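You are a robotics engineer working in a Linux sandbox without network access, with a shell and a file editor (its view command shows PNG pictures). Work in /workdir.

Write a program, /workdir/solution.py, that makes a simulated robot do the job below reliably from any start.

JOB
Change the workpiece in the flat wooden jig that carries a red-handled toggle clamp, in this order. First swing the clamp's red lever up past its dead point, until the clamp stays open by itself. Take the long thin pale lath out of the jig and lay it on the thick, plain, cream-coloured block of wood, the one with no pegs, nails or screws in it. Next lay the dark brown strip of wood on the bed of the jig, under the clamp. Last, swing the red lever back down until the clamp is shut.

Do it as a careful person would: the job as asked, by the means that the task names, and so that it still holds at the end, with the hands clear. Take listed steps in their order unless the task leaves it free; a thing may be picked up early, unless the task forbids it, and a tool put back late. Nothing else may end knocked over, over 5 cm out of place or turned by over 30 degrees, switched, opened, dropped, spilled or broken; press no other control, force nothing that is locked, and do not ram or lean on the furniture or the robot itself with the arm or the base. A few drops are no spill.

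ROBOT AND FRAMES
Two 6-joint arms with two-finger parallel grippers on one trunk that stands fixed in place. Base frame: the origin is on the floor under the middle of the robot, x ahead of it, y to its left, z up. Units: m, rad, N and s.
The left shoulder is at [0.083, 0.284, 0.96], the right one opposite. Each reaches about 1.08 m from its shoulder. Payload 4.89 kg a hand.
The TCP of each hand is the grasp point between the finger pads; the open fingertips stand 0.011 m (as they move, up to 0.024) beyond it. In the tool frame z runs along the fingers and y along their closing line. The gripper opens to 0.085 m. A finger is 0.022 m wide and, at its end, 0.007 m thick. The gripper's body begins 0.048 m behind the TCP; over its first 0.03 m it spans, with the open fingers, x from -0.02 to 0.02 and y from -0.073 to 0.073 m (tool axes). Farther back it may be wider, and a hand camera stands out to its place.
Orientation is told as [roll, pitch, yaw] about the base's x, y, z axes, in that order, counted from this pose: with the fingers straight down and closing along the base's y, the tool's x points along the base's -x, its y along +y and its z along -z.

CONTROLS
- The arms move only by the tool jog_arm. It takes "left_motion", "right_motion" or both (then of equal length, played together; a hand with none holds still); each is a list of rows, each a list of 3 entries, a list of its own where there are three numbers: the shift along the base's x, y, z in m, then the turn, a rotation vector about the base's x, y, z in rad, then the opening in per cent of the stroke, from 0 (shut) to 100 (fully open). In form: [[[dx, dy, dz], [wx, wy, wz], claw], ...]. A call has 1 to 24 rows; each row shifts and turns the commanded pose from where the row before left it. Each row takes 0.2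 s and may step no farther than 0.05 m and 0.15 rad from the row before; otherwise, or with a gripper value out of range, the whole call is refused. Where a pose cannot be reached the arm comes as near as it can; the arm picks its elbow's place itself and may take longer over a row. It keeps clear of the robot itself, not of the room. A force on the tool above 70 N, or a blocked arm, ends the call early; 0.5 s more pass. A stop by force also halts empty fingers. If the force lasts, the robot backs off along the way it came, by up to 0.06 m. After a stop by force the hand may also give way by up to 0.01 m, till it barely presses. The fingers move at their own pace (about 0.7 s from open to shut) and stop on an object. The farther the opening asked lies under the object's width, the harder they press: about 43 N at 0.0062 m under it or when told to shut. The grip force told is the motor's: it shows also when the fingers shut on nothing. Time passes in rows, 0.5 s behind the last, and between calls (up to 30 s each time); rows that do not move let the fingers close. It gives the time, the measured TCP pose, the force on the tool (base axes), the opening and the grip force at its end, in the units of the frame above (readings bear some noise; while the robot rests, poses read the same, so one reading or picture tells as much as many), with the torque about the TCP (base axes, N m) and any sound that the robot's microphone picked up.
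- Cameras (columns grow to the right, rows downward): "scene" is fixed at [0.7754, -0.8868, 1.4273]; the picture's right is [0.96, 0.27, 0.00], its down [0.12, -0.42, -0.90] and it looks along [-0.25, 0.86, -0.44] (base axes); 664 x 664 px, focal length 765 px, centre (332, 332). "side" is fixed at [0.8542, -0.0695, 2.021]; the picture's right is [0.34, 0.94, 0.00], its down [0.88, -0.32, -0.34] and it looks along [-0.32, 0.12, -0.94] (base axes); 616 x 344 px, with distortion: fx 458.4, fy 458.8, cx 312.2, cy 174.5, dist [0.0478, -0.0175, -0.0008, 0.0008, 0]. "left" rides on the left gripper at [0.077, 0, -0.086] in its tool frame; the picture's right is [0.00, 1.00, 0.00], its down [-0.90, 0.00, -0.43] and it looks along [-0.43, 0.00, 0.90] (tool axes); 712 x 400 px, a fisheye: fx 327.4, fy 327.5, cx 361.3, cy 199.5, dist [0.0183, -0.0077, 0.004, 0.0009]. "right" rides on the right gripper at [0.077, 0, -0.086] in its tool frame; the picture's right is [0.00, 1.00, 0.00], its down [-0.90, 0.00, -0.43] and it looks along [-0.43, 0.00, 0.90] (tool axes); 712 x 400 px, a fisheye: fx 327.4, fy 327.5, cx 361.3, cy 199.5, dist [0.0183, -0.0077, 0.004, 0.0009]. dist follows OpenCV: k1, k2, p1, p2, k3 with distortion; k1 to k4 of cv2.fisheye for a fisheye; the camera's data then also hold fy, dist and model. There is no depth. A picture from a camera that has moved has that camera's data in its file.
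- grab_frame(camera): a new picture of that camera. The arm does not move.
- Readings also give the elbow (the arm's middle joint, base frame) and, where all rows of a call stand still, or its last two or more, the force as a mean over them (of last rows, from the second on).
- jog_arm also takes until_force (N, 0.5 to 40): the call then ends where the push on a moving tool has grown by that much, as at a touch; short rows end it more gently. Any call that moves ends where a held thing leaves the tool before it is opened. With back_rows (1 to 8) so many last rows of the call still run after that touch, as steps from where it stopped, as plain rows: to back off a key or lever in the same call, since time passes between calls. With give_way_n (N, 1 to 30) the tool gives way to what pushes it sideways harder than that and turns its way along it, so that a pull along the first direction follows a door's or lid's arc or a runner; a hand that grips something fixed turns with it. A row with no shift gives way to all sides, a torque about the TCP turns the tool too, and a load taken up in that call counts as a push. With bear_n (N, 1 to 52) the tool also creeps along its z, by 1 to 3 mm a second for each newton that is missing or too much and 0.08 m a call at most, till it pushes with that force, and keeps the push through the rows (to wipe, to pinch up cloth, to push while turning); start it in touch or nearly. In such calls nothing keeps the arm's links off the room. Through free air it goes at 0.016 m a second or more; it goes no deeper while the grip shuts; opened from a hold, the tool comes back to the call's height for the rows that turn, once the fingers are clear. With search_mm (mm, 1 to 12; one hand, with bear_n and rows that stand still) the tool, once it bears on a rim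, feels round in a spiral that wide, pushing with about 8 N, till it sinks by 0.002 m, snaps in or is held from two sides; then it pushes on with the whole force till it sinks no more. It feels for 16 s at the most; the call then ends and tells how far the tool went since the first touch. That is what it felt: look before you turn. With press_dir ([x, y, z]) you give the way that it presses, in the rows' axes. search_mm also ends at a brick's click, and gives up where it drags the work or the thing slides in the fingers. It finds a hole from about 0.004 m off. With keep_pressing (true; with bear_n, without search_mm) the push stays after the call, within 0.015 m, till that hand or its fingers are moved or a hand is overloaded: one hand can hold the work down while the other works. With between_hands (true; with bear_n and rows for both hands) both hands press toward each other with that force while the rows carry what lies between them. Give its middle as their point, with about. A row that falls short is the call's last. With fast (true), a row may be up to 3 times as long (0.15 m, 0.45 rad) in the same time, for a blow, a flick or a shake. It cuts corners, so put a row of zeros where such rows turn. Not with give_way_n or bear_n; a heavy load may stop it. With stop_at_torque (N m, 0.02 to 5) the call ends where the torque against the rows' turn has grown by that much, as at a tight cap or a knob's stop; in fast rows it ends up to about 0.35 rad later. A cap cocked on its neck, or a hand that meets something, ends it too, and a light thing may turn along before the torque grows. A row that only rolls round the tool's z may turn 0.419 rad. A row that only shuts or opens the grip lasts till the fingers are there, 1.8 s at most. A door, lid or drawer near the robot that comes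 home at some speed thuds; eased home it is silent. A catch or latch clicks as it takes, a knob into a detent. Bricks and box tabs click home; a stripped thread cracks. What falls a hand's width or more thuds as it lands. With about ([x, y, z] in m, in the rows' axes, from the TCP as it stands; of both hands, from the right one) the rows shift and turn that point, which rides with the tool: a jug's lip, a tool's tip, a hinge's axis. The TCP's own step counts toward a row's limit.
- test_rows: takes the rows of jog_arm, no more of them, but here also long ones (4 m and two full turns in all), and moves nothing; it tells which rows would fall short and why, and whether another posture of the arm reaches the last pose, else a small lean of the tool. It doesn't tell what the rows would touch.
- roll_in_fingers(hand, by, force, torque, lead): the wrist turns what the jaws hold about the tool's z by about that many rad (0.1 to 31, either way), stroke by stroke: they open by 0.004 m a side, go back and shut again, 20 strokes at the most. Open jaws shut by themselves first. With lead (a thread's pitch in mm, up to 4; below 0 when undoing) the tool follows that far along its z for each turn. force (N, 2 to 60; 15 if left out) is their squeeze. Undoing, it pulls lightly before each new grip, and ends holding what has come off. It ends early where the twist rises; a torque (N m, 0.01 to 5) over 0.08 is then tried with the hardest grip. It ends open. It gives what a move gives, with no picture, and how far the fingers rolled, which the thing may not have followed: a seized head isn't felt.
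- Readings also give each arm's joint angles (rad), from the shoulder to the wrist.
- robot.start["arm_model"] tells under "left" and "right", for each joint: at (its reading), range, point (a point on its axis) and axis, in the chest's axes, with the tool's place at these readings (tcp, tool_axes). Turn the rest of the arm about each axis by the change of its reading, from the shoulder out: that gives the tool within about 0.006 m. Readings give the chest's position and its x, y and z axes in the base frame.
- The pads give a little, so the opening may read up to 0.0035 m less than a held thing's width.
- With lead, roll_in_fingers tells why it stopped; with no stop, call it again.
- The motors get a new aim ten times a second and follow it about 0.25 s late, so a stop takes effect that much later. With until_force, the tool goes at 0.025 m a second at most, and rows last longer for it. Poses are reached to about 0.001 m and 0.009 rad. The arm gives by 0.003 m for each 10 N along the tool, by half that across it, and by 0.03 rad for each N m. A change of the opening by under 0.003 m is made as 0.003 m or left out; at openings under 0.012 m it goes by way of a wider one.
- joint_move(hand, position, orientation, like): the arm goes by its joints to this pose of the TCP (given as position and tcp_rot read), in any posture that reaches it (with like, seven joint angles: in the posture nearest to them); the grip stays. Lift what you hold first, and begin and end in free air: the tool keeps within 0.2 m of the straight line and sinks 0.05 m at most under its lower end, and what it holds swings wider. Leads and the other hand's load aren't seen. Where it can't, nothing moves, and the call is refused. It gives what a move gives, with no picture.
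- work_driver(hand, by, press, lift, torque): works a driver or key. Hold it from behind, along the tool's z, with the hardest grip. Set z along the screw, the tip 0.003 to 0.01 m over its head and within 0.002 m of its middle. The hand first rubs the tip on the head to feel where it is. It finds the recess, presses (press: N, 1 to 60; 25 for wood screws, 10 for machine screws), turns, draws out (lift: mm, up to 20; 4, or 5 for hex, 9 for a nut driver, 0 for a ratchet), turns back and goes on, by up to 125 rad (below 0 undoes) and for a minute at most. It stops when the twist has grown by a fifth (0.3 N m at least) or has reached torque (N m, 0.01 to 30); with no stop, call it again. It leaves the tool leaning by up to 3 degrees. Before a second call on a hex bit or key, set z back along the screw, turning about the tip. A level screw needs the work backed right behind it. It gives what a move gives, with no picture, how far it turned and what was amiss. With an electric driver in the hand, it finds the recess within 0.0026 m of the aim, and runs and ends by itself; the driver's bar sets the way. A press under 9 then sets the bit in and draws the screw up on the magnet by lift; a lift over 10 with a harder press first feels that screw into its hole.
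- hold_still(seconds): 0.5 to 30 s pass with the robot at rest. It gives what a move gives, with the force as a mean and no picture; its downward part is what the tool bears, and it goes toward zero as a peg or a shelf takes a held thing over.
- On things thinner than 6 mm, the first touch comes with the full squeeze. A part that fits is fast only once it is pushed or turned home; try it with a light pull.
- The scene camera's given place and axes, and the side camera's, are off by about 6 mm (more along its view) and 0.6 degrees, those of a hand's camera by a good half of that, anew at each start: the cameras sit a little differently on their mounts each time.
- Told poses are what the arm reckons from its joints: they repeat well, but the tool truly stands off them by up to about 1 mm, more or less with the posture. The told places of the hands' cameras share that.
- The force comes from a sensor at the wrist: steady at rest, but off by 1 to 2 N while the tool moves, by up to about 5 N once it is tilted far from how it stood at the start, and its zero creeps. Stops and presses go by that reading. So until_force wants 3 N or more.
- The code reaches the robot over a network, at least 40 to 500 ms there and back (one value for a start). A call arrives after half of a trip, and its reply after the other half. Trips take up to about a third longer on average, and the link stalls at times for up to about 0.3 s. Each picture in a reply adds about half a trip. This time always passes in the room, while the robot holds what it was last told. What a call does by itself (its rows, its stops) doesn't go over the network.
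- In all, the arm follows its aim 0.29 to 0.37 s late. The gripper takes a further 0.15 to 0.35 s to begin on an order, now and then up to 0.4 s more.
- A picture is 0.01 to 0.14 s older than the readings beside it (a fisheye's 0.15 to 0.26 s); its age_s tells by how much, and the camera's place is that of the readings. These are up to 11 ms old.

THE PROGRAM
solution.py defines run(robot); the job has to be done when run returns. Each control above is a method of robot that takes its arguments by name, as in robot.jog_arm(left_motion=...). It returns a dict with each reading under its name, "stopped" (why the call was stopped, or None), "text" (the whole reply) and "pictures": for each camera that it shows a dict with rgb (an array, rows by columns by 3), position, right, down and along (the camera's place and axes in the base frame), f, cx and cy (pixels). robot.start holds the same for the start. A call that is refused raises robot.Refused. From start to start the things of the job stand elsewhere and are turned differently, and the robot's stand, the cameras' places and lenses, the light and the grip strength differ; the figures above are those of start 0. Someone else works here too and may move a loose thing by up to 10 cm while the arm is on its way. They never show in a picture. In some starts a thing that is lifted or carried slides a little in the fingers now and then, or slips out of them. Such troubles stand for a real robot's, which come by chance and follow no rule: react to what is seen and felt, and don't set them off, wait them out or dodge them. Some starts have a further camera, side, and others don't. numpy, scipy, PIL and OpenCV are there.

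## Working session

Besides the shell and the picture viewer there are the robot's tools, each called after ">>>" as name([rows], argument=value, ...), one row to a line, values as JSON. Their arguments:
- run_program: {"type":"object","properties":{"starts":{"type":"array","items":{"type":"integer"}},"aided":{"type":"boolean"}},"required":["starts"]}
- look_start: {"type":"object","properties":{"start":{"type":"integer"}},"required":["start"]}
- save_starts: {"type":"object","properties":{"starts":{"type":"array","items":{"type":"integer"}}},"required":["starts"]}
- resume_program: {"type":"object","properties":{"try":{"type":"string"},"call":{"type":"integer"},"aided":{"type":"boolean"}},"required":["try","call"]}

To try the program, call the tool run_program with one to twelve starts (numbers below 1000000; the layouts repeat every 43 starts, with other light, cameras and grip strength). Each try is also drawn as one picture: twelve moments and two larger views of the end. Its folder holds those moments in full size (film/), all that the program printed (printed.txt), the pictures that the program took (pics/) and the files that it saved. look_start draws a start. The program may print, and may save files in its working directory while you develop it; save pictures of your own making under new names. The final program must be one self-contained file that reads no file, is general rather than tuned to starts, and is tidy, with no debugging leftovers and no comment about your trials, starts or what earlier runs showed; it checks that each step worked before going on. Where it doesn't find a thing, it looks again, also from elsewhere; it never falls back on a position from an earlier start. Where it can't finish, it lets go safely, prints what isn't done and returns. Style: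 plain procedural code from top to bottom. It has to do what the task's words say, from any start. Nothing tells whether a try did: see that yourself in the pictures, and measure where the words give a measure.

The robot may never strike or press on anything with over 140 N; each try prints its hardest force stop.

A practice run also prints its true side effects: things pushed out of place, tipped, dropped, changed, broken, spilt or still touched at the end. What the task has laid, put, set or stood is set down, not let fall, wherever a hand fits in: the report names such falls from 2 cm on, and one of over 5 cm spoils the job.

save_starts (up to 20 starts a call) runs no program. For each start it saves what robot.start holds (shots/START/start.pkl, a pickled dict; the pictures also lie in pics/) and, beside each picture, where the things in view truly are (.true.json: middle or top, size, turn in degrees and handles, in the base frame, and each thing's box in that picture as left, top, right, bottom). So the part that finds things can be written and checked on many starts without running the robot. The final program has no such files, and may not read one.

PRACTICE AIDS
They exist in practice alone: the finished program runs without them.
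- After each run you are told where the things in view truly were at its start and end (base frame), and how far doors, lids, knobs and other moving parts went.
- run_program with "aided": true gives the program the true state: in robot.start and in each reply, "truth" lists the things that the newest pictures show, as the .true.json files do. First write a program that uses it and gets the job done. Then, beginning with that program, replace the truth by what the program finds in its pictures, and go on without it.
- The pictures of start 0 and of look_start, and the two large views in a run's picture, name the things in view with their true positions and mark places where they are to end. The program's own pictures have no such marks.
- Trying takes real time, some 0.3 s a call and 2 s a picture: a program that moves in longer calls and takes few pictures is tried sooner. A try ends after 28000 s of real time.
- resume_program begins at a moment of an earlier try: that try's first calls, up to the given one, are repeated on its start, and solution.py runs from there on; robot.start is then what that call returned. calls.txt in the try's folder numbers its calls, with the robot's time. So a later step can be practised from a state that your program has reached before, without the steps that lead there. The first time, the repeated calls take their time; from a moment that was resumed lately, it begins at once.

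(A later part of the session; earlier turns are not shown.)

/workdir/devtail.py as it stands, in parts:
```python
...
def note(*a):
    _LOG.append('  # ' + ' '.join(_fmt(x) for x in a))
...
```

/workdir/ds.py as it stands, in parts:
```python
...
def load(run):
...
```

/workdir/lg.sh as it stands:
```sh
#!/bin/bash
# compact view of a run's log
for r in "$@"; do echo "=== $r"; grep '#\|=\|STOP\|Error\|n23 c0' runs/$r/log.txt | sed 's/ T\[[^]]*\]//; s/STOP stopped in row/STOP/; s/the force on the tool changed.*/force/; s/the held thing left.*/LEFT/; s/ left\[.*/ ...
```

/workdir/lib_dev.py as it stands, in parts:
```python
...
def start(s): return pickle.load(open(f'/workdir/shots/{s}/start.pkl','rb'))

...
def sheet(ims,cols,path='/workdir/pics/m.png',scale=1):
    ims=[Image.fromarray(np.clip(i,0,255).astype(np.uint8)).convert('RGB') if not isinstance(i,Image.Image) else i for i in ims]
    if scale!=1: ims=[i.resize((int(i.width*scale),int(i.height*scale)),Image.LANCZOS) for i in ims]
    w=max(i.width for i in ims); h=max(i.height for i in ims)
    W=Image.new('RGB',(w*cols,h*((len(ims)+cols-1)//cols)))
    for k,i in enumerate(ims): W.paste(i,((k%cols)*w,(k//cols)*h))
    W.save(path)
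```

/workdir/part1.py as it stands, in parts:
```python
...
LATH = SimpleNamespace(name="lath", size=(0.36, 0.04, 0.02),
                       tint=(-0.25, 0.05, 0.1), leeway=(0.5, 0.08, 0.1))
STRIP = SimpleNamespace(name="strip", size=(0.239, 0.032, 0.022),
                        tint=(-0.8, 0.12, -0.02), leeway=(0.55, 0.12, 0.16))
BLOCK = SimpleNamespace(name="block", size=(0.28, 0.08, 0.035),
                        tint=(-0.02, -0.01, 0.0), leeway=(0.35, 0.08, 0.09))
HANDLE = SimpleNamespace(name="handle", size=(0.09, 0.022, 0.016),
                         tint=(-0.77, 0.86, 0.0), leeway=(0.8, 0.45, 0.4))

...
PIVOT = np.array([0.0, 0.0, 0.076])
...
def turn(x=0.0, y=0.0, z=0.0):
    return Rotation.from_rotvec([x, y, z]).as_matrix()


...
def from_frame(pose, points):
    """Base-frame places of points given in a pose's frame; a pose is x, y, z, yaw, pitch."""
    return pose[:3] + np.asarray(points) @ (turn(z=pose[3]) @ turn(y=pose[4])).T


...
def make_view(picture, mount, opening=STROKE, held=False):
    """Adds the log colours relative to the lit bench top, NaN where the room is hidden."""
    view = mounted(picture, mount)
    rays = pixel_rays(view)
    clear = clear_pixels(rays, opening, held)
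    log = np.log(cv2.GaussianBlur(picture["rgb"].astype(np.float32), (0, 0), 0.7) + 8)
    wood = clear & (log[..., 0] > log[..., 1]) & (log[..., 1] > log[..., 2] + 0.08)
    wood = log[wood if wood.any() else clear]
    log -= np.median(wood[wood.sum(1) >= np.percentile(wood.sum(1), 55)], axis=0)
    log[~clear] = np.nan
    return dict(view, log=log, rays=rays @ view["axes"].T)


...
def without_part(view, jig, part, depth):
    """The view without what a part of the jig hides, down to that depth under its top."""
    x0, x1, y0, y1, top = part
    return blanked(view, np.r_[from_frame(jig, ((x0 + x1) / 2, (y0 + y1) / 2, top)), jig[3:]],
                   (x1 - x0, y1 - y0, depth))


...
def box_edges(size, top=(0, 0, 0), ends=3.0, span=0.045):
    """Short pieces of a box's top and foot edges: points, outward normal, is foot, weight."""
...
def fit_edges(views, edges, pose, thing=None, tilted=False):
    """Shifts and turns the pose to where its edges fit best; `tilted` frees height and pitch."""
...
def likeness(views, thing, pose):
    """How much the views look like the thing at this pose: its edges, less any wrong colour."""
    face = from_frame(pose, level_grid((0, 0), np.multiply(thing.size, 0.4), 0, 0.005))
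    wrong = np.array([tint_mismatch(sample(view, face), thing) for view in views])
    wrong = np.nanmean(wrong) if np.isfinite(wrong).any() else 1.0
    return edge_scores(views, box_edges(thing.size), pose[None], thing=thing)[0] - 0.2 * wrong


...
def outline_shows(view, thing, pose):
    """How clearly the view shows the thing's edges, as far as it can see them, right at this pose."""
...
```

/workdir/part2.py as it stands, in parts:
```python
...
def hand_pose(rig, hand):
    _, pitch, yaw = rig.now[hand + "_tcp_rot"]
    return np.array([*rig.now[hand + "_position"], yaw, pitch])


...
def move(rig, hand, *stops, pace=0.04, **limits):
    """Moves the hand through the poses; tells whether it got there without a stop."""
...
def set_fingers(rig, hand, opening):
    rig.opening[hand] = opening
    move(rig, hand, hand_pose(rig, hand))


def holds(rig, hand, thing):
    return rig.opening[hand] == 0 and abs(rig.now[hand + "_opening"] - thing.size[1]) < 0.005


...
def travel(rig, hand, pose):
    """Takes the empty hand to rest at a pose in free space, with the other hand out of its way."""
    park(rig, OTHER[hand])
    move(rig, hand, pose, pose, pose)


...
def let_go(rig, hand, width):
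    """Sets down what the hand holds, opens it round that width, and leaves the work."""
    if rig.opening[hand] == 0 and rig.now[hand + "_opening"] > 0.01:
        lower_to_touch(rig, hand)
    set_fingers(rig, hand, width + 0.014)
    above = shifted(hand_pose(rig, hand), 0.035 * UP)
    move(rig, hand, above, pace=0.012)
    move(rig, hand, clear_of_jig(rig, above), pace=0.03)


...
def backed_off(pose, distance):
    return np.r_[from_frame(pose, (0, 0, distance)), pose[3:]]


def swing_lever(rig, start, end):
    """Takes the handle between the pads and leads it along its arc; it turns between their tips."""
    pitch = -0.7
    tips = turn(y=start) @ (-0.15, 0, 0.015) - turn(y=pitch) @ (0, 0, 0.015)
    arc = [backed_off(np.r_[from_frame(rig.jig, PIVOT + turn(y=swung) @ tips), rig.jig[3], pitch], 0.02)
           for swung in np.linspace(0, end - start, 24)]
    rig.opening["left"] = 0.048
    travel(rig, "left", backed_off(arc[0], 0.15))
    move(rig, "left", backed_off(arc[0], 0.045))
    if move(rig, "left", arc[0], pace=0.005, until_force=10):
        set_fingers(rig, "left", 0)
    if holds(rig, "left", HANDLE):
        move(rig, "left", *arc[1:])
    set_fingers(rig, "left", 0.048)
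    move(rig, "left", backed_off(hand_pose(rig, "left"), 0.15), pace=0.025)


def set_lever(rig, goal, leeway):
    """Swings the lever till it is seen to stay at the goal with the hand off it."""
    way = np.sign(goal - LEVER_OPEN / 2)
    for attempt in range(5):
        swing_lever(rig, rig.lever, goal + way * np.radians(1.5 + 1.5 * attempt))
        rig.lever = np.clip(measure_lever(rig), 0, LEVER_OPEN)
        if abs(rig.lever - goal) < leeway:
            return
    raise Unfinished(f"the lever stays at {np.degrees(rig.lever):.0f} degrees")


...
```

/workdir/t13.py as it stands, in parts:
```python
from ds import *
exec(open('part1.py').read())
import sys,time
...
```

View /workdir/pics/m.png

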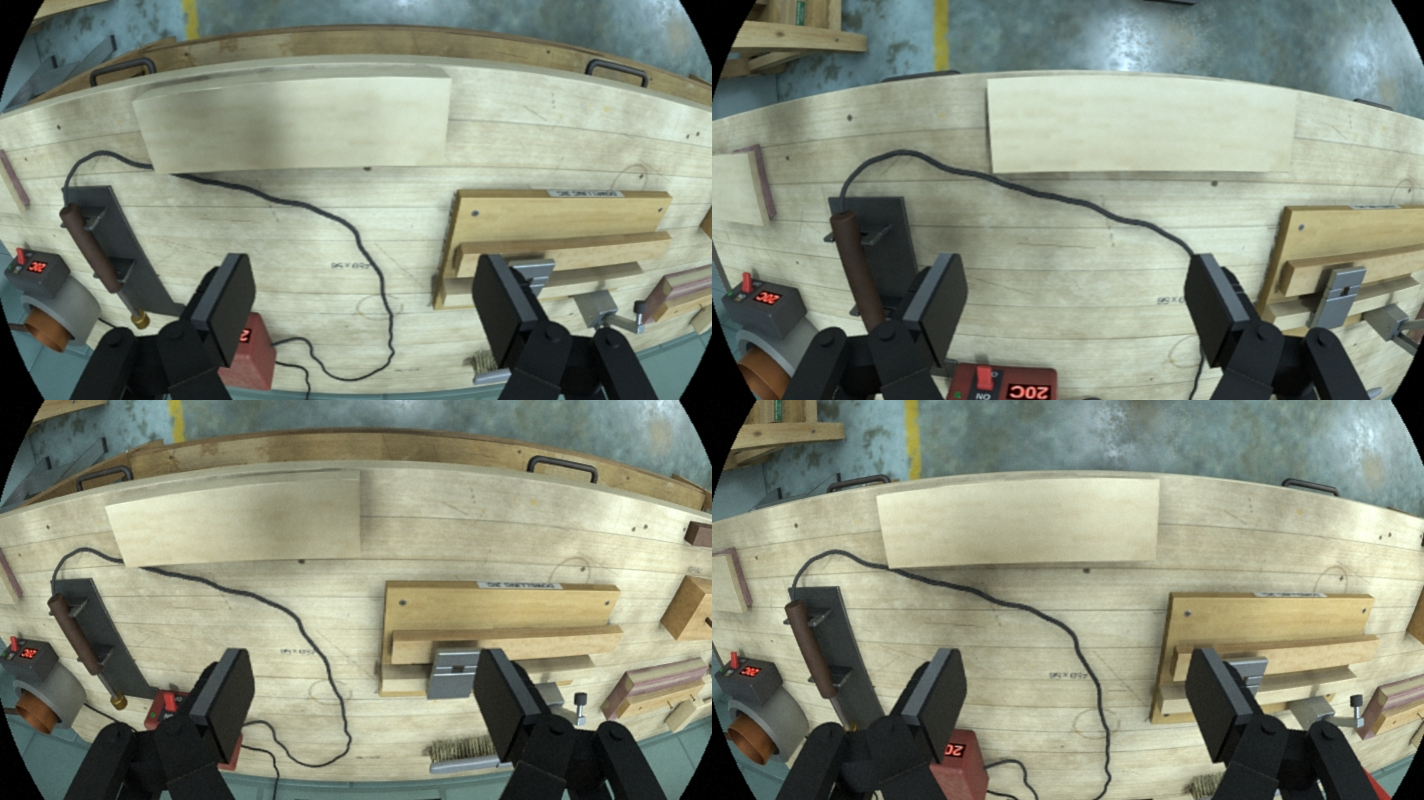

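```bash
cd /workdir && cp part1.py part1_old.py && python3 - <<'E'
def rep(a,b):
    global s
    assert s.count(a)==1,(s.count(a),a)
    s=s.replace(a,b)
s=open('part1.py').read()
rep('''    wood = clear & (log[..., 0] > log[..., 1]) & (log[..., 1] > log[..., 2] + 0.08)
    wood = log[wood if wood.any() else clear]
    log -= np.median(wood[wood.sum(1) >= np.percentile(wood.sum(1), 55)], axis=0)
''','''    brightness = log.sum(-1)
    log -= np.median(log[clear & (brightness >= np.percentile(brightness[clear], 70))], axis=0)
''')
rep('''"""Adds the log colours relative to the lit bench top, NaN where the room is hidden."""''','''"""Adds the log colours relative to the bright bench top, NaN where the room is hidden."""''')
rep("(-0.25, 0.05, 0.1)","(-0.28, 0.06, 0.11)"); rep("(-0.8, 0.12, -0.02)","(-0.83, 0.13, -0.01)"); rep("(-0.02, -0.01, 0.0)","(-0.05, 0.0, 0.01)"); rep("(-0.77, 0.86, 0.0)","(-0.8, 0.87, 0.0)")
open('part1.py','w').write(s)
s=open('part2.py').read()
rep('''    if rig.opening[hand] == 0 and rig.now[hand + "_opening"] > 0.01:
''','''    if rig.opening[hand] == 0 and rig.now[hand + "_opening"] > max(width - 0.006, 0.01):
''')
i=s.index('def swing_lever('); j=s.index('def set_lever(')
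s=s[:i]+'''def swing_lever(rig, start, end):
    """Takes the handle between the pads, leads it along its arc and presses it home.

    The hand keeps its pitch, so that the handle turns between the fingertips."""
    pitch = -0.7
    tips = turn(y=start) @ (-0.15, 0, 0.015) - turn(y=pitch) @ (0, 0, 0.015)
    swings = [*np.linspace(0, end - start, 24), end - start + np.copysign(0.06, end - start)]
    grasp, *arc, home = (
        backed_off(np.r_[from_frame(rig.jig, PIVOT + turn(y=swing) @ tips), rig.jig[3], pitch], 0.02)
        for swing in swings)
    rig.opening["left"] = 0.048
    travel(rig, "left", backed_off(grasp, 0.15))
    move(rig, "left", backed_off(grasp, 0.045))
    if move(rig, "left", grasp, pace=0.005, until_force=10):
        set_fingers(rig, "left", 0)
    if holds(rig, "left", HANDLE) and move(rig, "left", *arc):
        move(rig, "left", home, pace=0.0015, until_force=8)
    set_fingers(rig, "left", 0.048)
    move(rig, "left", backed_off(hand_pose(rig, "left"), 0.15), pace=0.025)


'''+s[j:]
open('part2.py','w').write(s)
E
cat > t19.py <<'E'
from ds import *
import part1 as new, part1_old as old, glob, os
from multiprocessing import Pool
def ev(run):
    try: P,info=load(run)
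    except Exception as e: return []
    out=[]; jig=info['jig']; shut=False
    for k,pic in enumerate(P):
        for n in pic.get('notes',[]):
            w=n.split()
            if w[0]=='lever' and w[1]!='None': shut=float(w[1])<20
            if w[0] not in('locate','moved?'): continue
            name=w[1]; t=pic['truth'].get(name)
            if t is None: continue
            res=[]
            for m in (old,new):
                th=getattr(m,name.upper())
                V=[m.make_view(q,info['mount'][q['hand']],q['opening'],q['held']) for q in (P[k-1:k+1] if w[0]=='locate' else P[k:k+1])]
                V=[m.without_part(v,jig,m.GUIDE,0.012) for v in V]
                if shut: V=[m.without_part(v,jig,m.SHUT_CLAMP,0.058) for v in V]
                if w[0]=='locate':
                    pose=m.fit_edges(V,m.box_edges(th.size),t,th); res.append(m.likeness(V,th,pose))
                else: res.append(m.outline_shows(V[0],th,t))
            out.append((w[0],name,run,*res))
    return out
runs=[os.path.basename(d) for d in sorted(glob.glob('runs/008_*')+glob.glob('runs/01*'))]
R=sum(Pool(2).map(ev,runs),[])
for kind in ('locate','moved?'):
  for name in('lath','block','strip'):
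    r=[x for x in R if x[0]==kind and x[1]==name]; a=np.array([x[3:] for x in r])
    print(kind,name,len(a),'old',np.round(np.percentile(a[:,0],[0,5,25,50]),2),'new',np.round(np.percentile(a[:,1],[0,5,25,50]),2),'worst',[(x[2][9:],round(float(x[4]),2)) for x in sorted(r,key=lambda x:x[4])[:5]])
E
time python3 t19.py
```

```text
locate lath 110 old [0.1  0.25 0.36 0.38] new [0.1  0.28 0.36 0.39] worst [('88', 0.1), ('88', 0.12), ('108', 0.17), ('108', 0.19), ('48', 0.24)]
locate block 51 old [-0.06  0.03  0.25  0.44] new [0.2  0.23 0.35 0.45] worst [('88', 0.2), ('88', 0.21), ('88', 0.23), ('108', 0.23), ('108', 0.24)]
locate strip 103 old [0.22 0.31 0.35 0.38] new [0.2  0.31 0.34 0.38] worst [('19', 0.2), ('19', 0.25), ('19', 0.25), ('19', 0.27), ('19', 0.27)]
moved? lath 35 old [0.44 0.44 0.56 0.6 ] new [0.37 0.51 0.59 0.62] worst [('88', 0.37), ('108', 0.42), ('16', 0.55), ('19', 0.55), ('133', 0.57)]
moved? block 32 old [0.23 0.38 0.7  0.79] new [0.6  0.66 0.75 0.8 ] worst [('17', 0.6), ('88', 0.65), ('56', 0.67), ('48', 0.68), ('108', 0.72)]
moved? strip 35 old [0.47 0.51 0.54 0.64] new [0.49 0.54 0.61 0.67] worst [('94', 0.49), ('19', 0.53), ('29', 0.54), ('133', 0.56), ('49', 0.57)]
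real	1m11.464s
user	2m3.993s
sys	0m5.889s
```

```bash
cd /workdir && cat > inject.py <<'E'


# ---- development: drop the carried piece at a random row, to practise the recovery
class _Dropper:
    def __init__(s, r):
        s._r = r; s.start = r.start; s.Refused = r.Refused; s.now = r.start
        rng = np.random.default_rng(int(abs(r.start['left_position'][0] + r.start['right_position'][2]) * 1e4))
        s.left = {'lath': [int(rng.integers(12, 42))], 'strip': [int(rng.integers(2, 9))]}
    def __getattr__(s, name): return getattr(s._r, name)
    def jog_arm(s, **kw):
        h = 'left' if 'left_motion' in kw else 'right'; key = h + '_motion'; rows = kw[key]
        o = s.now[h + '_opening']; thing = 'lath' if 0.037 < o < 0.043 else 'strip' if 0.029 < o < 0.035 else None
        if thing and rows[0][2] == 0 and len(rows) > 1 and len(kw) == 1 and s.left[thing]:
            z = s.now[h + '_position'][2]
            for i, row in enumerate(rows):
                z += row[0][2]
                if thing == 'lath' or z > 0.93: s.left[thing][0] -= 1
                if s.left[thing][0] <= 0:
                    s.left[thing].pop(0)
                    r = s._r.jog_arm(**{key: rows[:i + 1]})
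                    note('DROP', thing, np.array(r[h + '_position']))
                    s._r.jog_arm(**{key: [[[0, 0, 0], [0, 0, 0], 100 * (o + 0.012) / 0.085]]})
                    s._r.jog_arm(**{key: [[[0, 0, 0.015], [0, 0, 0], 100 * (o + 0.012) / 0.085]] * 2})
                    s.now = dict(s._r.jog_arm(**{key: [[[0, 0, 0], [0, 0, 0], 0]]}), stopped='injected: the held thing left the tool')
                    return s.now
        s.now = s._r.jog_arm(**kw)
        return s.now
_run2 = run
def run(robot): _run2(_Dropper(robot))
E
cat part1.py part2.py devtail.py inject.py > solution.py; python3 -c "import solution"
```

```text
(no output)
```

>>> run_program(starts=[43,44,46,50,52,57,60,63], aided=true)

```text
start 43: the program ran to its end; ended at 398 s after 166 calls; force stops 0; side effects: none; picture: runs/017_start43/film.png
truly, at the start (base frame, m): toggle clamp lever middle [0.764, 0.2, 0.97], turned to -0.0 degrees (shut 0.0, open 80.0); pine lath middle [0.79, 0.14, 0.908], turned -90.0 degrees; maple rail middle [0.622, -0.277, 0.897], turned -94.0 degrees; walnut offcut middle [0.727, 0.399, 0.891], turned 176.0 degrees; dowelling jig bed top [0.793, 0.12, 0.898], turned -90.0 degrees
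truly, at the end (base frame, m): toggle clamp lever middle [0.764, 0.2, 0.97], turned to 0.2 degrees (shut 0.0, open 80.0); pine lath middle [0.622, -0.276, 0.925], turned -94.0 degrees; maple rail middle [0.622, -0.277, 0.897], turned -94.0 degrees; walnut offcut middle [0.795, 0.129, 0.909], turned -90.0 degrees; dowelling jig bed top [0.793, 0.12, 0.898], turned -90.0 degrees
truly, parts that move: toggle clamp lever turns from 0 (shut) to 80 (open) degrees: -0 at the start, -0 to 80 on the way, 0.2 at the end; toggle clamp pad slides from 0 (shut) to 5 (open) mm: -0 at the start, -0 to -0 on the way, -0 at the end; right joint dowel slides from 0 (shut) to 19 (open) mm: 0 at the start, 0 to 0 on the way, 0 at the end; toggle clamp arm turns from 0 (shut) to 49 (open) degrees: -0 at the start, -0 to 49.5 on the way, -0 at the end; joinery bench middle drawer slides from 0 (shut) to 315 (open) mm: 0 at the start, 0 to 0 on the way, 0 at the end; branding iron switch turns from 0 (shut) to 50 (open) degrees: -0 at the start, -0 to -0 on the way, -0 at the end; left joint dowel slides from 0 (shut) to 19 (open) mm: 0 at the start, 0 to 0 on the way, 0 at the end; sixth orange spring clamp arm turns from 0 (shut) to 30 (open) degrees: -0 at the start, -0 to -0 on the way, -0 at the end
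Done: the lath lies on the block and the strip is clamped.

start 44: the program ran to its end; ended at 478 s after 229 calls; force stops 0; side effects: none; picture: runs/017_start44/film.png
truly, at the start (base frame, m): toggle clamp lever middle [0.764, 0.15, 0.97], turned to -0.0 degrees (shut 0.0, open 80.0); pine lath middle [0.79, 0.09, 0.908], turned -90.0 degrees; maple rail middle [0.622, -0.338, 0.897], turned 81.0 degrees; walnut offcut middle [0.663, 0.321, 0.891], turned -171.0 degrees; dowelling jig bed top [0.793, 0.07, 0.898], turned -90.0 degrees
truly, at the end (base frame, m): toggle clamp lever middle [0.764, 0.15, 0.97], turned to -0.0 degrees (shut 0.0, open 80.0); pine lath middle [0.621, -0.338, 0.925], turned -99.0 degrees; maple rail middle [0.622, -0.338, 0.897], turned 81.0 degrees; walnut offcut middle [0.794, 0.078, 0.909], turned -90.0 degrees; dowelling jig bed top [0.793, 0.07, 0.898], turned -90.0 degrees
truly, parts that move: toggle clamp lever turns from 0 (shut) to 80 (open) degrees: -0 at the start, -0 to 80 on the way, -0 at the end; right joint dowel slides from 0 (shut) to 19 (open) mm: 0 at the start, 0 to 0 on the way, 0 at the end; toggle clamp pad slides from 0 (shut) to 5 (open) mm: -0 at the start, -0 to -0 on the way, -0 at the end; toggle clamp arm turns from 0 (shut) to 49 (open) degrees: -0 at the start, -0.1 to 49.5 on the way, -0 at the end; left joint dowel slides from 0 (shut) to 19 (open) mm: 0 at the start, 0 to 0 on the way, 0 at the end; joinery bench middle drawer slides from 0 (shut) to 315 (open) mm: 0 at the start, 0 to 0 on the way, 0 at the end; branding iron switch turns from 0 (shut) to 50 (open) degrees: -0 at the start, -0 to -0 on the way, -0 at the end; sixth orange spring clamp arm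 turns from 0 (shut) to 30 (open) degrees: -0 at the start, -0 to -0 on the way, -0 at the end
Done: the lath lies on the block and the strip is clamped.

start 46: the program ran to its end; ended at 320 s after 150 calls; force stops 0; side effects: none; picture: runs/017_start46/film.png
truly, at the start (base frame, m): toggle clamp lever middle [0.664, 0.2, 0.97], turned to -0.0 degrees (shut 0.0, open 80.0); pine lath middle [0.69, 0.14, 0.908], turned -90.0 degrees; maple rail middle [0.523, -0.22, 0.897], turned -89.0 degrees; walnut offcut middle [0.523, 0.492, 0.891], turned 87.0 degrees; dowelling jig bed top [0.693, 0.12, 0.898], turned -90.0 degrees; right joint dowel middle [0.636, 0.52, 0.943], slid to 0.0 (shut 0.0, open 0.019); left joint dowel middle [0.641, 0.62, 0.943], slid to 0.0 (shut 0.0, open 0.019); pegged oak joint middle [0.638, 0.57, 0.907], turned -93.0 degrees; toggle clamp pad middle [0.698, 0.2, 0.931], slid to -0.0 (shut 0.0, open 0.005); toggle clamp arm middle [0.737, 0.2, 0.956], turned to -0.0 degrees (shut 0.0, open 49.0)
truly, at the end (base frame, m): toggle clamp lever middle [0.664, 0.2, 0.97], turned to -0.0 degrees (shut 0.0, open 80.0); pine lath middle [0.52, -0.22, 0.925], turned -88.0 degrees; maple rail middle [0.523, -0.22, 0.897], turned -89.0 degrees; walnut offcut middle [0.694, 0.129, 0.909], turned 90.0 degrees; dowelling jig bed top [0.693, 0.12, 0.898], turned -90.0 degrees; right joint dowel middle [0.636, 0.52, 0.943], slid to 0.0 (shut 0.0, open 0.019); left joint dowel middle [0.641, 0.62, 0.943], slid to 0.0 (shut 0.0, open 0.019); pegged oak joint middle [0.638, 0.57, 0.907], turned -93.0 degrees; branding iron middle [0.726, -0.525, 0.925], turned 0.0 degrees
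truly, parts that move: toggle clamp lever turns from 0 (shut) to 80 (open) degrees: -0 at the start, -0 to 80 on the way, -0 at the end; right joint dowel slides from 0 (shut) to 19 (open) mm: 0 at the start, 0 to 0 on the way, 0 at the end; left joint dowel slides from 0 (shut) to 19 (open) mm: 0 at the start, 0 to 0 on the way, 0 at the end; toggle clamp pad slides from 0 (shut) to 5 (open) mm: -0 at the start, -0 to -0 on the way, -0 at the end; toggle clamp arm turns from 0 (shut) to 49 (open) degrees: -0 at the start, -0 to 49.5 on the way, -0 at the end; joinery bench middle drawer slides from 0 (shut) to 315 (open) mm: 0 at the start, 0 to 0 on the way, 0 at the end; sixth orange spring clamp arm turns from 0 (shut) to 30 (open) degrees: -0 at the start, -0 to -0 on the way, -0 at the end; branding iron switch turns from 0 (shut) to 50 (open) degrees: -0 at the start, -0 to -0 on the way, -0 at the end
Done: the lath lies on the block and the strip is clamped.

start 50: the program ran to its end; ended at 318 s after 145 calls; force stops 0; side effects: none; picture: runs/017_start50/film.png
truly, at the start (base frame, m): toggle clamp lever middle [0.664, 0.2, 0.97], turned to -0.0 degrees (shut 0.0, open 80.0); pine lath middle [0.69, 0.14, 0.908], turned -90.0 degrees; maple rail middle [0.523, -0.22, 0.897], turned -89.0 degrees; walnut offcut middle [0.504, 0.234, 0.891], turned -87.0 degrees; dowelling jig bed top [0.693, 0.12, 0.898], turned -90.0 degrees; right joint dowel middle [0.636, 0.52, 0.943], slid to 0.0 (shut 0.0, open 0.019); toggle clamp pad middle [0.698, 0.2, 0.931], slid to -0.0 (shut 0.0, open 0.005); pegged oak joint middle [0.638, 0.57, 0.907], turned -93.0 degrees; toggle clamp arm middle [0.737, 0.2, 0.956], turned to -0.0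 degrees (shut 0.0, open 49.0); left joint dowel middle [0.641, 0.62, 0.943], slid to 0.0 (shut 0.0, open 0.019)
truly, at the end (base frame, m): toggle clamp lever middle [0.664, 0.2, 0.97], turned to 0.1 degrees (shut 0.0, open 80.0); pine lath middle [0.524, -0.22, 0.925], turned -89.0 degrees; maple rail middle [0.523, -0.22, 0.897], turned -89.0 degrees; walnut offcut middle [0.694, 0.126, 0.909], turned -90.0 degrees; dowelling jig bed top [0.693, 0.12, 0.898], turned -90.0 degrees; right joint dowel middle [0.636, 0.52, 0.943], slid to 0.0 (shut 0.0, open 0.019); left joint dowel middle [0.641, 0.62, 0.943], slid to 0.0 (shut 0.0, open 0.019); pegged oak joint middle [0.638, 0.57, 0.907], turned -93.0 degrees; branding iron middle [0.726, -0.525, 0.925], turned 0.0 degrees
truly, parts that move: toggle clamp lever turns from 0 (shut) to 80 (open) degrees: -0 at the start, -0 to 80 on the way, 0.1 at the end; right joint dowel slides from 0 (shut) to 19 (open) mm: 0 at the start, 0 to 0 on the way, 0 at the end; toggle clamp pad slides from 0 (shut) to 5 (open) mm: -0 at the start, -0 to -0 on the way, -0 at the end; toggle clamp arm turns from 0 (shut) to 49 (open) degrees: -0 at the start, -0 to 49.5 on the way, -0 at the end; left joint dowel slides from 0 (shut) to 19 (open) mm: 0 at the start, 0 to 0 on the way, 0 at the end; joinery bench middle drawer slides from 0 (shut) to 315 (open) mm: 0 at the start, 0 to 0 on the way, 0 at the end; branding iron switch turns from 0 (shut) to 50 (open) degrees: -0 at the start, -0 to -0 on the way, -0 at the end; joinery bench right drawer slides from 0 (shut) to 315 (open) mm: 0 at the start, 0 to 0 on the way, 0 at the end
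Done: the lath lies on the block and the strip is clamped.

start 52: the program ran to its end; ended at 340 s after 165 calls; force stops 0; side effects: none; picture: runs/017_start52/film.png
truly, at the start (base frame, m): toggle clamp lever middle [0.764, 0.1, 0.97], turned to -0.0 degrees (shut 0.0, open 80.0); pine lath middle [0.79, 0.04, 0.908], turned -90.0 degrees; maple rail middle [0.623, -0.32, 0.897], turned -89.0 degrees; walnut offcut middle [0.64, 0.024, 0.891], turned 67.0 degrees; dowelling jig bed top [0.793, 0.02, 0.898], turned -90.0 degrees
truly, at the end (base frame, m): toggle clamp lever middle [0.764, 0.1, 0.97], turned to -0.0 degrees (shut 0.0, open 80.0); pine lath middle [0.623, -0.319, 0.925], turned -89.0 degrees; maple rail middle [0.623, -0.32, 0.897], turned -89.0 degrees; walnut offcut middle [0.793, 0.029, 0.909], turned 90.0 degrees; dowelling jig bed top [0.793, 0.02, 0.898], turned -90.0 degrees
truly, parts that move: toggle clamp lever turns from 0 (shut) to 80 (open) degrees: -0 at the start, -0 to 80 on the way, -0 at the end; right joint dowel slides from 0 (shut) to 19 (open) mm: 0 at the start, 0 to 0 on the way, 0 at the end; left joint dowel slides from 0 (shut) to 19 (open) mm: 0 at the start, 0 to 0 on the way, 0 at the end; toggle clamp pad slides from 0 (shut) to 5 (open) mm: -0 at the start, -0 to -0 on the way, -0 at the end; toggle clamp arm turns from 0 (shut) to 49 (open) degrees: -0 at the start, -0 to 49.5 on the way, -0 at the end; joinery bench middle drawer slides from 0 (shut) to 315 (open) mm: 0 at the start, 0 to 0 on the way, 0 at the end; right cleat screw slides from 0 (shut) to 20 (open) mm: -0 at the start, -0 to -0 on the way, -0 at the end; branding iron switch turns from 0 (shut) to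 50 (open) degrees: -0 at the start, -0 to -0 on the way, -0 at the end
Done: the lath lies on the block and the strip is clamped.

start 57: the program ran to its end; ended at 338 s after 152 calls; force stops 0; side effects: none; picture: runs/017_start57/film.png
truly, at the start (base frame, m): toggle clamp lever middle [0.664, 0.15, 0.97], turned to -0.0 degrees (shut 0.0, open 80.0); pine lath middle [0.69, 0.09, 0.908], turned -90.0 degrees; maple rail middle [0.523, -0.27, 0.897], turned -89.0 degrees; walnut offcut middle [0.609, 0.313, 0.891], turned 178.0 degrees; dowelling jig bed top [0.693, 0.07, 0.898], turned -90.0 degrees
truly, at the end (base frame, m): toggle clamp lever middle [0.664, 0.15, 0.97], turned to -0.0 degrees (shut 0.0, open 80.0); pine lath middle [0.521, -0.27, 0.925], turned -90.0 degrees; maple rail middle [0.523, -0.27, 0.897], turned -89.0 degrees; walnut offcut middle [0.695, 0.078, 0.909], turned -90.0 degrees; dowelling jig bed top [0.693, 0.07, 0.898], turned -90.0 degrees; right joint dowel middle [0.636, 0.47, 0.943], slid to 0.0 (shut 0.0, open 0.019); left joint dowel middle [0.641, 0.57, 0.943], slid to 0.0 (shut 0.0, open 0.019); pegged oak joint middle [0.638, 0.52, 0.907], turned -93.0 degrees; branding iron middle [0.726, -0.575, 0.925], turned 0.0 degrees
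truly, parts that move: toggle clamp lever turns from 0 (shut) to 80 (open) degrees: -0 at the start, -0 to 80 on the way, -0 at the end; right joint dowel slides from 0 (shut) to 19 (open) mm: 0 at the start, 0 to 0 on the way, 0 at the end; toggle clamp pad slides from 0 (shut) to 5 (open) mm: -0 at the start, -0 to -0 on the way, -0 at the end; toggle clamp arm turns from 0 (shut) to 49 (open) degrees: -0 at the start, -0 to 49.5 on the way, -0 at the end; left joint dowel slides from 0 (shut) to 19 (open) mm: 0 at the start, 0 to 0 on the way, 0 at the end; joinery bench middle drawer slides from 0 (shut) to 315 (open) mm: 0 at the start, 0 to 0 on the way, 0 at the end; right cleat screw slides from 0 (shut) to 20 (open) mm: -0 at the start, -0 to -0 on the way, -0 at the end; branding iron switch turns from 0 (shut) to 50 (open) degrees: -0 at the start, -0 to -0 on the way, -0 at the end
Done: the lath lies on the block and the strip is clamped.

start 60: the program ran to its end; ended at 400 s after 199 calls; force stops 0; side effects: none; picture: runs/017_start60/film.png
truly, at the start (base frame, m): toggle clamp lever middle [0.664, 0.1, 0.97], turned to -0.0 degrees (shut 0.0, open 80.0); pine lath middle [0.69, 0.04, 0.908], turned -90.0 degrees; maple rail middle [0.523, -0.32, 0.897], turned -89.0 degrees; walnut offcut middle [0.535, 0.147, 0.891], turned -99.0 degrees; dowelling jig bed top [0.693, 0.02, 0.898], turned -90.0 degrees; right joint dowel middle [0.636, 0.42, 0.943], slid to 0.0 (shut 0.0, open 0.019); toggle clamp pad middle [0.698, 0.1, 0.931], slid to -0.0 (shut 0.0, open 0.005); toggle clamp arm middle [0.737, 0.1, 0.956], turned to -0.0 degrees (shut 0.0, open 49.0); pegged oak joint middle [0.638, 0.47, 0.907], turned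 -93.0 degrees; left joint dowel middle [0.641, 0.52, 0.943], slid to 0.0 (shut 0.0, open 0.019)
truly, at the end (base frame, m): toggle clamp lever middle [0.77, 0.1, 1.071], turned to 79.3 degrees (shut 0.0, open 80.0); pine lath middle [0.597, -0.206, 0.9], turned -90.0 degrees; maple rail middle [0.537, -0.317, 0.897], turned -94.0 degrees; walnut offcut middle [0.535, 0.147, 0.891], turned -99.0 degrees; dowelling jig bed top [0.693, 0.02, 0.898], turned -90.0 degrees; right joint dowel middle [0.636, 0.42, 0.943], slid to 0.0 (shut 0.0, open 0.019); left joint dowel middle [0.641, 0.52, 0.943], slid to 0.0 (shut 0.0, open 0.019); pegged oak joint middle [0.638, 0.47, 0.907], turned -93.0 degrees
truly, parts that move: toggle clamp lever turns from 0 (shut) to 80 (open) degrees: -0 at the start, -0 to 80 on the way, 79.3 at the end; right joint dowel slides from 0 (shut) to 19 (open) mm: 0 at the start, 0 to 0 on the way, 0 at the end; toggle clamp pad slides from 0 (shut) to 5 (open) mm: -0 at the start, -0 to -0 on the way, -0 at the end; toggle clamp arm turns from 0 (shut) to 49 (open) degrees: -0 at the start, -0 to 49.5 on the way, 48.6 at the end; left joint dowel slides from 0 (shut) to 19 (open) mm: 0 at the start, 0 to 0 on the way, 0 at the end; joinery bench middle drawer slides from 0 (shut) to 315 (open) mm: 0 at the start, 0 to 0 on the way, 0 at the end; middle cleat screw slides from 0 (shut) to 20 (open) mm: 20 at the start, 20 to 20 on the way, 20 at the end; right cleat screw slides from 0 (shut) to 20 (open) mm: -0 at the start, -0 to -0 on the way, -0 at the end
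Not done: laying the lath and the strip, and shutting the clamp; the lath does not come to lie on the block.

start 63: the program ran to its end; ended at 424 s after 218 calls; force stops 0; side effects: none; picture: runs/017_start63/film.png
truly, at the start (base frame, m): toggle clamp lever middle [0.714, 0.2, 0.97], turned to -0.0 degrees (shut 0.0, open 80.0); pine lath middle [0.74, 0.14, 0.908], turned -90.0 degrees; maple rail middle [0.573, -0.22, 0.897], turned -89.0 degrees; walnut offcut middle [0.591, 0.276, 0.891], turned 107.0 degrees; dowelling jig bed top [0.743, 0.12, 0.898], turned -90.0 degrees
truly, at the end (base frame, m): toggle clamp lever middle [0.82, 0.2, 1.071], turned to 79.2 degrees (shut 0.0, open 80.0); pine lath middle [0.573, -0.221, 0.925], turned -89.0 degrees; maple rail middle [0.573, -0.22, 0.897], turned -89.0 degrees; walnut offcut middle [0.634, 0.129, 0.896], turned 89.0 degrees; dowelling jig bed top [0.743, 0.12, 0.898], turned -90.0 degrees; right joint dowel middle [0.686, 0.52, 0.943], slid to 0.0 (shut 0.0, open 0.019)
truly, parts that move: toggle clamp lever turns from 0 (shut) to 80 (open) degrees: -0 at the start, -0 to 80 on the way, 79.2 at the end; toggle clamp pad slides from 0 (shut) to 5 (open) mm: -0 at the start, -0 to -0 on the way, -0 at the end; toggle clamp arm turns from 0 (shut) to 49 (open) degrees: -0 at the start, -0 to 49.5 on the way, 48.5 at the end; right joint dowel slides from 0 (shut) to 19 (open) mm: 0 at the start, 0 to 0 on the way, 0 at the end; left joint dowel slides from 0 (shut) to 19 (open) mm: 0 at the start, 0 to 0 on the way, 0 at the end; joinery bench middle drawer slides from 0 (shut) to 315 (open) mm: 0 at the start, 0 to 0 on the way, 0 at the end; branding iron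 switch turns from 0 (shut) to 50 (open) degrees: -0 at the start, -0 to -0 on the way, -0 at the end; sixth orange spring clamp arm turns from 0 (shut) to 30 (open) degrees: -0 at the start, -0 to -0 on the way, -0 at the end
Not done: laying the strip and shutting the clamp; the strip does not come to lie under the clamp.
```

```bash
cd /workdir && for r in 43 44 46 50 52 57 60 63; do echo "== $r"; ./lg.sh 017_start$r | grep -A2 DROP | grep -v '^--' | cut -c1-110; done; ./lg.sh 017_start60 | sed -n '14,42p'; ./lg.sh 017_start44 | sed -n '14,70p' | grep '=\|locate\|grip'; grep -B1 -A1 "'until_force': 8" runs/017_start{43,60,63}/log.txt | sed 's/runs.017_//; s/ T\[[^]]*\]//' | cut -c1-190
```

```text
== 43
  # DROP lath [0.7248 -0.0150 0.9586]
58 152.1 l n21 c0  p[0.7248, -0.0145, 0.9882] F[0.6, -0.5, 0.1] o0.0000 g21 STOP injected: LEFT
  = lever ([0.864, 0.2, 1.07], 76.1)
  # DROP strip [0.6675 0.1290 0.9446]
115 289.4 l n12 c0  p[0.6674, 0.1288, 0.9745] F[0.8, -0.1, -0.6] o0.0000 g22 STOP injected: LEFT
  = walnut offcut ([0.667, 0.14, 0.891], -89.0, 0)
== 44
  # DROP lath [0.7225 -0.1186 0.9560]
54 134.1 r n22 c0  p[0.7226, -0.1186, 0.986] F[0.0, -0.5, 0.5] o0.0000 g14 STOP injected: LEFT
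  = pine lath ([0.724, -0.113, 0.907], -87.0, 4)
  # DROP strip [0.6844 0.0788 0.9352]
116 268.6 l n12 c0  p[0.6844, 0.0786, 0.9655] F[-0.2, -0.1, -0.2] o0.0000 g16 STOP injected: LEFT
  = walnut offcut ([0.684, 0.095, 0.891], -89.0, 0)
== 46
  # DROP lath [0.6321 0.1315 0.9497]
53 126.4 r n13 c0  p[0.6323, 0.1315, 0.9794] F[0.4, 0.7, -0.6] o0.0000 g19 STOP injected: LEFT
  = pine lath ([0.635, 0.141, 0.908], -91.0, 0)
  # DROP strip [0.5751 0.1277 0.9359]
98 225.0 l n12 c0  p[0.5753, 0.1275, 0.9663] F[-0.1, -0.1, 0.1] o0.0000 g16 STOP injected: LEFT
  = walnut offcut ([0.577, 0.127, 0.891], 92.0, 0)
== 50
  # DROP lath [0.5467 -0.1911 0.9564]
56 136.8 r n12 c0  p[0.5471, -0.191, 0.9869] F[-0.9, -0.5, 0.4] o0.0000 g17 STOP injected: LEFT
  = pine lath ([0.547, -0.184, 0.925], -89.0, 0)
  # DROP strip [0.6115 0.1284 0.9359]
94 222.3 l n12 c0  p[0.6115, 0.1285, 0.9661] F[0.1, 0.7, -0.5] o0.0000 g17 STOP injected: LEFT
  = walnut offcut ([0.613, 0.127, 0.909], -90.0, 0)
== 52
  # DROP lath [0.7300 0.0193 0.9563]
54 124.9 r n17 c0  p[0.7297, 0.0193, 0.986] F[-0.3, 0.7, -0.8] o0.0000 g27 STOP injected: LEFT
  = pine lath ([0.731, 0.025, 0.908], -90.0, 0)
  # DROP strip [0.6922 0.0298 0.9355]
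98 219.1 l n12 c0  p[0.6924, 0.03, 0.9662] F[0.0, -0.4, -0.7] o0.0000 g27 STOP injected: LEFT
  = walnut offcut ([0.69, 0.03, 0.898], 90.0, 38)
== 57
  # DROP lath [0.6273 -0.0064 0.9579]
54 133.0 r n17 c0  p[0.6273, -0.0062, 0.9874] F[1.3, -0.3, -0.9] o0.0000 g18 STOP injected: LEFT
  = pine lath ([0.627, 0.001, 0.908], -90.0, 0)
  # DROP strip [0.5758 0.0785 0.9366]
100 239.3 l n12 c0  p[0.5757, 0.0787, 0.9669] F[-0.4, 0.3, 0.3] o0.0000 g17 STOP injected: LEFT
  = walnut offcut ([0.573, 0.078, 0.891], -95.0, 0)
== 60
  # DROP lath [0.6033 -0.2109 0.9567]
56 136.5 r n12 c0  p[0.6032, -0.2104, 0.9868] F[0.2, 0.9, -0.4] o0.0000 g23 STOP injected: LEFT
  = pine lath ([0.576, -0.207, 0.9], -89.0, 90)
== 63
  # DROP lath [0.6736 -0.0152 0.9562]
54 126.2 r n17 c0  p[0.6739, -0.0152, 0.986] F[0.7, 0.6, -0.4] o0.0000 g19 STOP injected: LEFT
  = pine lath ([0.679, -0.006, 0.908], -89.0, 0)
  # DROP strip [0.6446 0.1278 0.9349]
98 222.8 l n12 c0  p[0.6446, 0.1277, 0.9651] F[0.1, 0.1, -0.1] o0.0000 g20 STOP injected: LEFT
  = walnut offcut ([0.623, 0.129, 0.896], 91.0, 90)
  # locate block [0.5212 -0.3210 0.9153 1.5940] 0.434 next 0
  # grip right 0 -0.007
  # moved? lath 0.627
  = pine lath ([0.619, -0.179, 0.94], -89.0, 1)
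  # moved? block 0.796
  # DROP lath [0.6033 -0.2109 0.9567]
56 136.5 r n12 c0  p[0.6032, -0.2104, 0.9868] F[0.2, 0.9, -0.4] o0.0000 g23 STOP injected: LEFT
  = pine lath ([0.576, -0.207, 0.9], -89.0, 90)
  # locate lath [0.5862 -0.2266 0.9003 1.5834] 0.323 next 0.308
  # locate block [0.5161 -0.3204 0.9153 1.5829] 0.417 next 0
  # grip right 0 0
  # moved? lath 0.438
72 166.1 r n14 c64 u5 p[0.5863, -0.2269, 0.9349] F[0.0, 0.5, 1.3] o0.0541 g1 STOP 6 : force
  # short 0.030
  # locate lath [0.5837 -0.2076 0.9183 1.5985] 0.318 next 0.304
  # locate block [0.5161 -0.3210 0.9153 1.5829] 0.402 next 0
  # grip right 0 0
  # moved? lath 0.480
89 197.9 r n14 c64 u5 p[0.5845, -0.2079, 0.935] F[-0.1, 0.4, 1.2] o0.0545 g1 STOP 13 : force
  # short 0.013
  = pine lath ([0.584, -0.206, 0.9], -88.0, 90)
  = maple rail ([0.529, -0.319, 0.897], -91.0, 0)
  # locate lath [0.5880 -0.2071 0.9183 1.6050] 0.330 next 0.265
  # locate block [0.5181 -0.3185 0.9153 1.5919] 0.418 next 0.192
  # grip right 0 -0.070
  # moved? lath 0.534
107 232.3 r n14 c64 u5 p[0.5908, -0.2771, 0.935] F[0.5, 0.4, 2.1] o0.0545 g0 STOP 13 : force
  # short 0.012
  = pine lath ([0.585, -0.206, 0.9], -88.0, 90)
  # locate block [0.6204 -0.3373 0.9150 1.4205] 0.479 next 0
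  # grip right 0 -0.007
  = pine lath ([0.724, -0.113, 0.907], -87.0, 4)
  # locate lath [0.7228 -0.1118 0.9156 1.6215 -0.0515] 0.383 next 0.269
  # locate block [0.6204 -0.3373 0.9150 1.4205] 0.489 next 0
  # grip right 0 0
  = pine lath ([0.724, -0.115, 0.907], -86.0, 4)
  # locate lath [0.7230 -0.1147 0.9153 1.6466 -0.0581] 0.369 next 0.278
  # locate block [0.6204 -0.3379 0.9150 1.4184] 0.491 next 0
  # grip right 0 0
  = pine lath ([0.72, -0.198, 0.943], -90.0, 1)
  = pine lath ([0.621, -0.338, 0.925], -99.0, 0)
  # locate lath [0.6192 -0.3384 0.9350 1.4201] 0.356 next 0.202
  # locate strip [0.6617 0.3217 0.9020 0.1756] 0.490 next 0.455
  # grip left 0 0
  = walnut offcut ([0.684, 0.095, 0.891], -89.0, 0)
  # locate strip [0.6830 0.0960 0.9020 1.5792] 0.679 next 0.385
  # grip left 0 0
  = walnut offcut ([0.667, 0.077, 0.891], -89.0, 0)
  # locate strip [0.6662 0.0780 0.9020 1.5892] 0.642 next 0.335
  # grip left 0 0
  = walnut offcut ([0.682, 0.079, 0.891], -89.0, 0)
  # locate strip [0.6815 0.0798 0.9020 1.5917] 0.687 next 0.400
  # grip left 0 0
  = walnut offcut ([0.667, 0.078, 0.891], -90.0, 0)
  # locate strip [0.6653 0.0786 0.9020 1.5690] 0.645 next 0.341
  # grip left 0 0
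  # locate strip [0.6657 0.0794 0.9020 1.5765] 0.636 next 0.300
  # grip left 0 0
  = walnut offcut ([0.794, 0.078, 0.909], -90.0, 0)
start43/log.txt-32 88.3 l n23 c0  p[0.8435, 0.1989, 1.1025] r[-0.002, -0.667, -0.003] F[-12.5, -2.4, -21.8] o0.0221 g29  
start43/log.txt:33 90.6 l n11 c0 {'until_force': 8} p[0.8477, 0.1988, 1.1094] r[0.005, -0.682, -0.003] F[2.0, -0.3, -6.2] o0.0221 g28 STOP stopped in row 7 (left hand): the force on the tool
start43/log.txt-34 93.3 l n1 c56  p[0.8471, 0.1988, 1.1089] r[0.002, -0.682, 0.0] F[-0.4, -1.3, -0.2] o0.0476 g0  
--
start43/log.txt-145 361.8 l n23 c0  p[0.7333, 0.1991, 1.0001] r[-0.003, -0.733, -0.003] F[19.6, -3.6, 14.7] o0.0221 g29  
start43/log.txt:146 364.5 l n13 c0 {'until_force': 8} p[0.728, 0.1993, 0.993] r[0.0, -0.715, -0.003] F[-1.5, -1.4, -0.9] o0.0221 g29 STOP stopped in row 9 (left hand): the force on the tool 
start43/log.txt-147 366.3 l n1 c56  p[0.7287, 0.1991, 0.9937] r[0.0, -0.713, -0.003] F[0.2, -0.5, 0.0] o0.0476 g0  
--
start60/log.txt-32 80.1 l n23 c0  p[0.7428, 0.0995, 1.1036] r[0.003, -0.661, 0.003] F[-11.6, 3.5, -22.2] o0.0221 g30  
start60/log.txt:33 81.6 l n10 c0 {'until_force': 8} p[0.7435, 0.0998, 1.1058] r[0.003, -0.665, -0.002] F[1.1, -0.3, -9.5] o0.0221 g31 STOP stopped in row 4 (left hand): the force on the tool
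start60/log.txt-34 83.8 l n1 c56  p[0.7435, 0.0995, 1.104] r[0.004, -0.661, -0.001] F[-0.4, -0.7, 0.6] o0.0488 g0  
--
start63/log.txt-32 76.7 l n23 c0  p[0.7934, 0.1997, 1.1026] r[0.002, -0.668, 0.0] F[-12.4, 1.1, -19.0] o0.0221 g25  
start63/log.txt:33 78.0 l n11 c0 {'until_force': 8} p[0.7943, 0.1996, 1.1062] r[0.004, -0.663, 0.0] F[1.6, 0.3, -7.8] o0.0221 g25 STOP stopped in row 4 (left hand): the force on the tool cha
start63/log.txt-34 80.0 l n1 c56  p[0.7954, 0.1994, 1.1053] r[0.002, -0.668, 0.002] F[0.8, -1.9, 1.4] o0.0476 g0  
```

```bash
cd /workdir && python3 - <<'E'
from ds import *
P,_=load('017_start60'); Q,_=load('017_start63')
a=[i for i,p in enumerate(P) if p.get('truth',{}).get('lath') is not None and abs(p['truth']['lath'][2]-0.91)<0.002][:2]
b=[i for i,p in enumerate(Q) if p.get('truth',{}).get('strip') is not None and abs(p['truth']['strip'][2]-0.907)<0.002][:2]
print(a,b)
sheet([P[i]['rgb'] for i in a]+[Q[i]['rgb'] for i in b],2)
E
```

```text
[19, 20] [29, 30]
```

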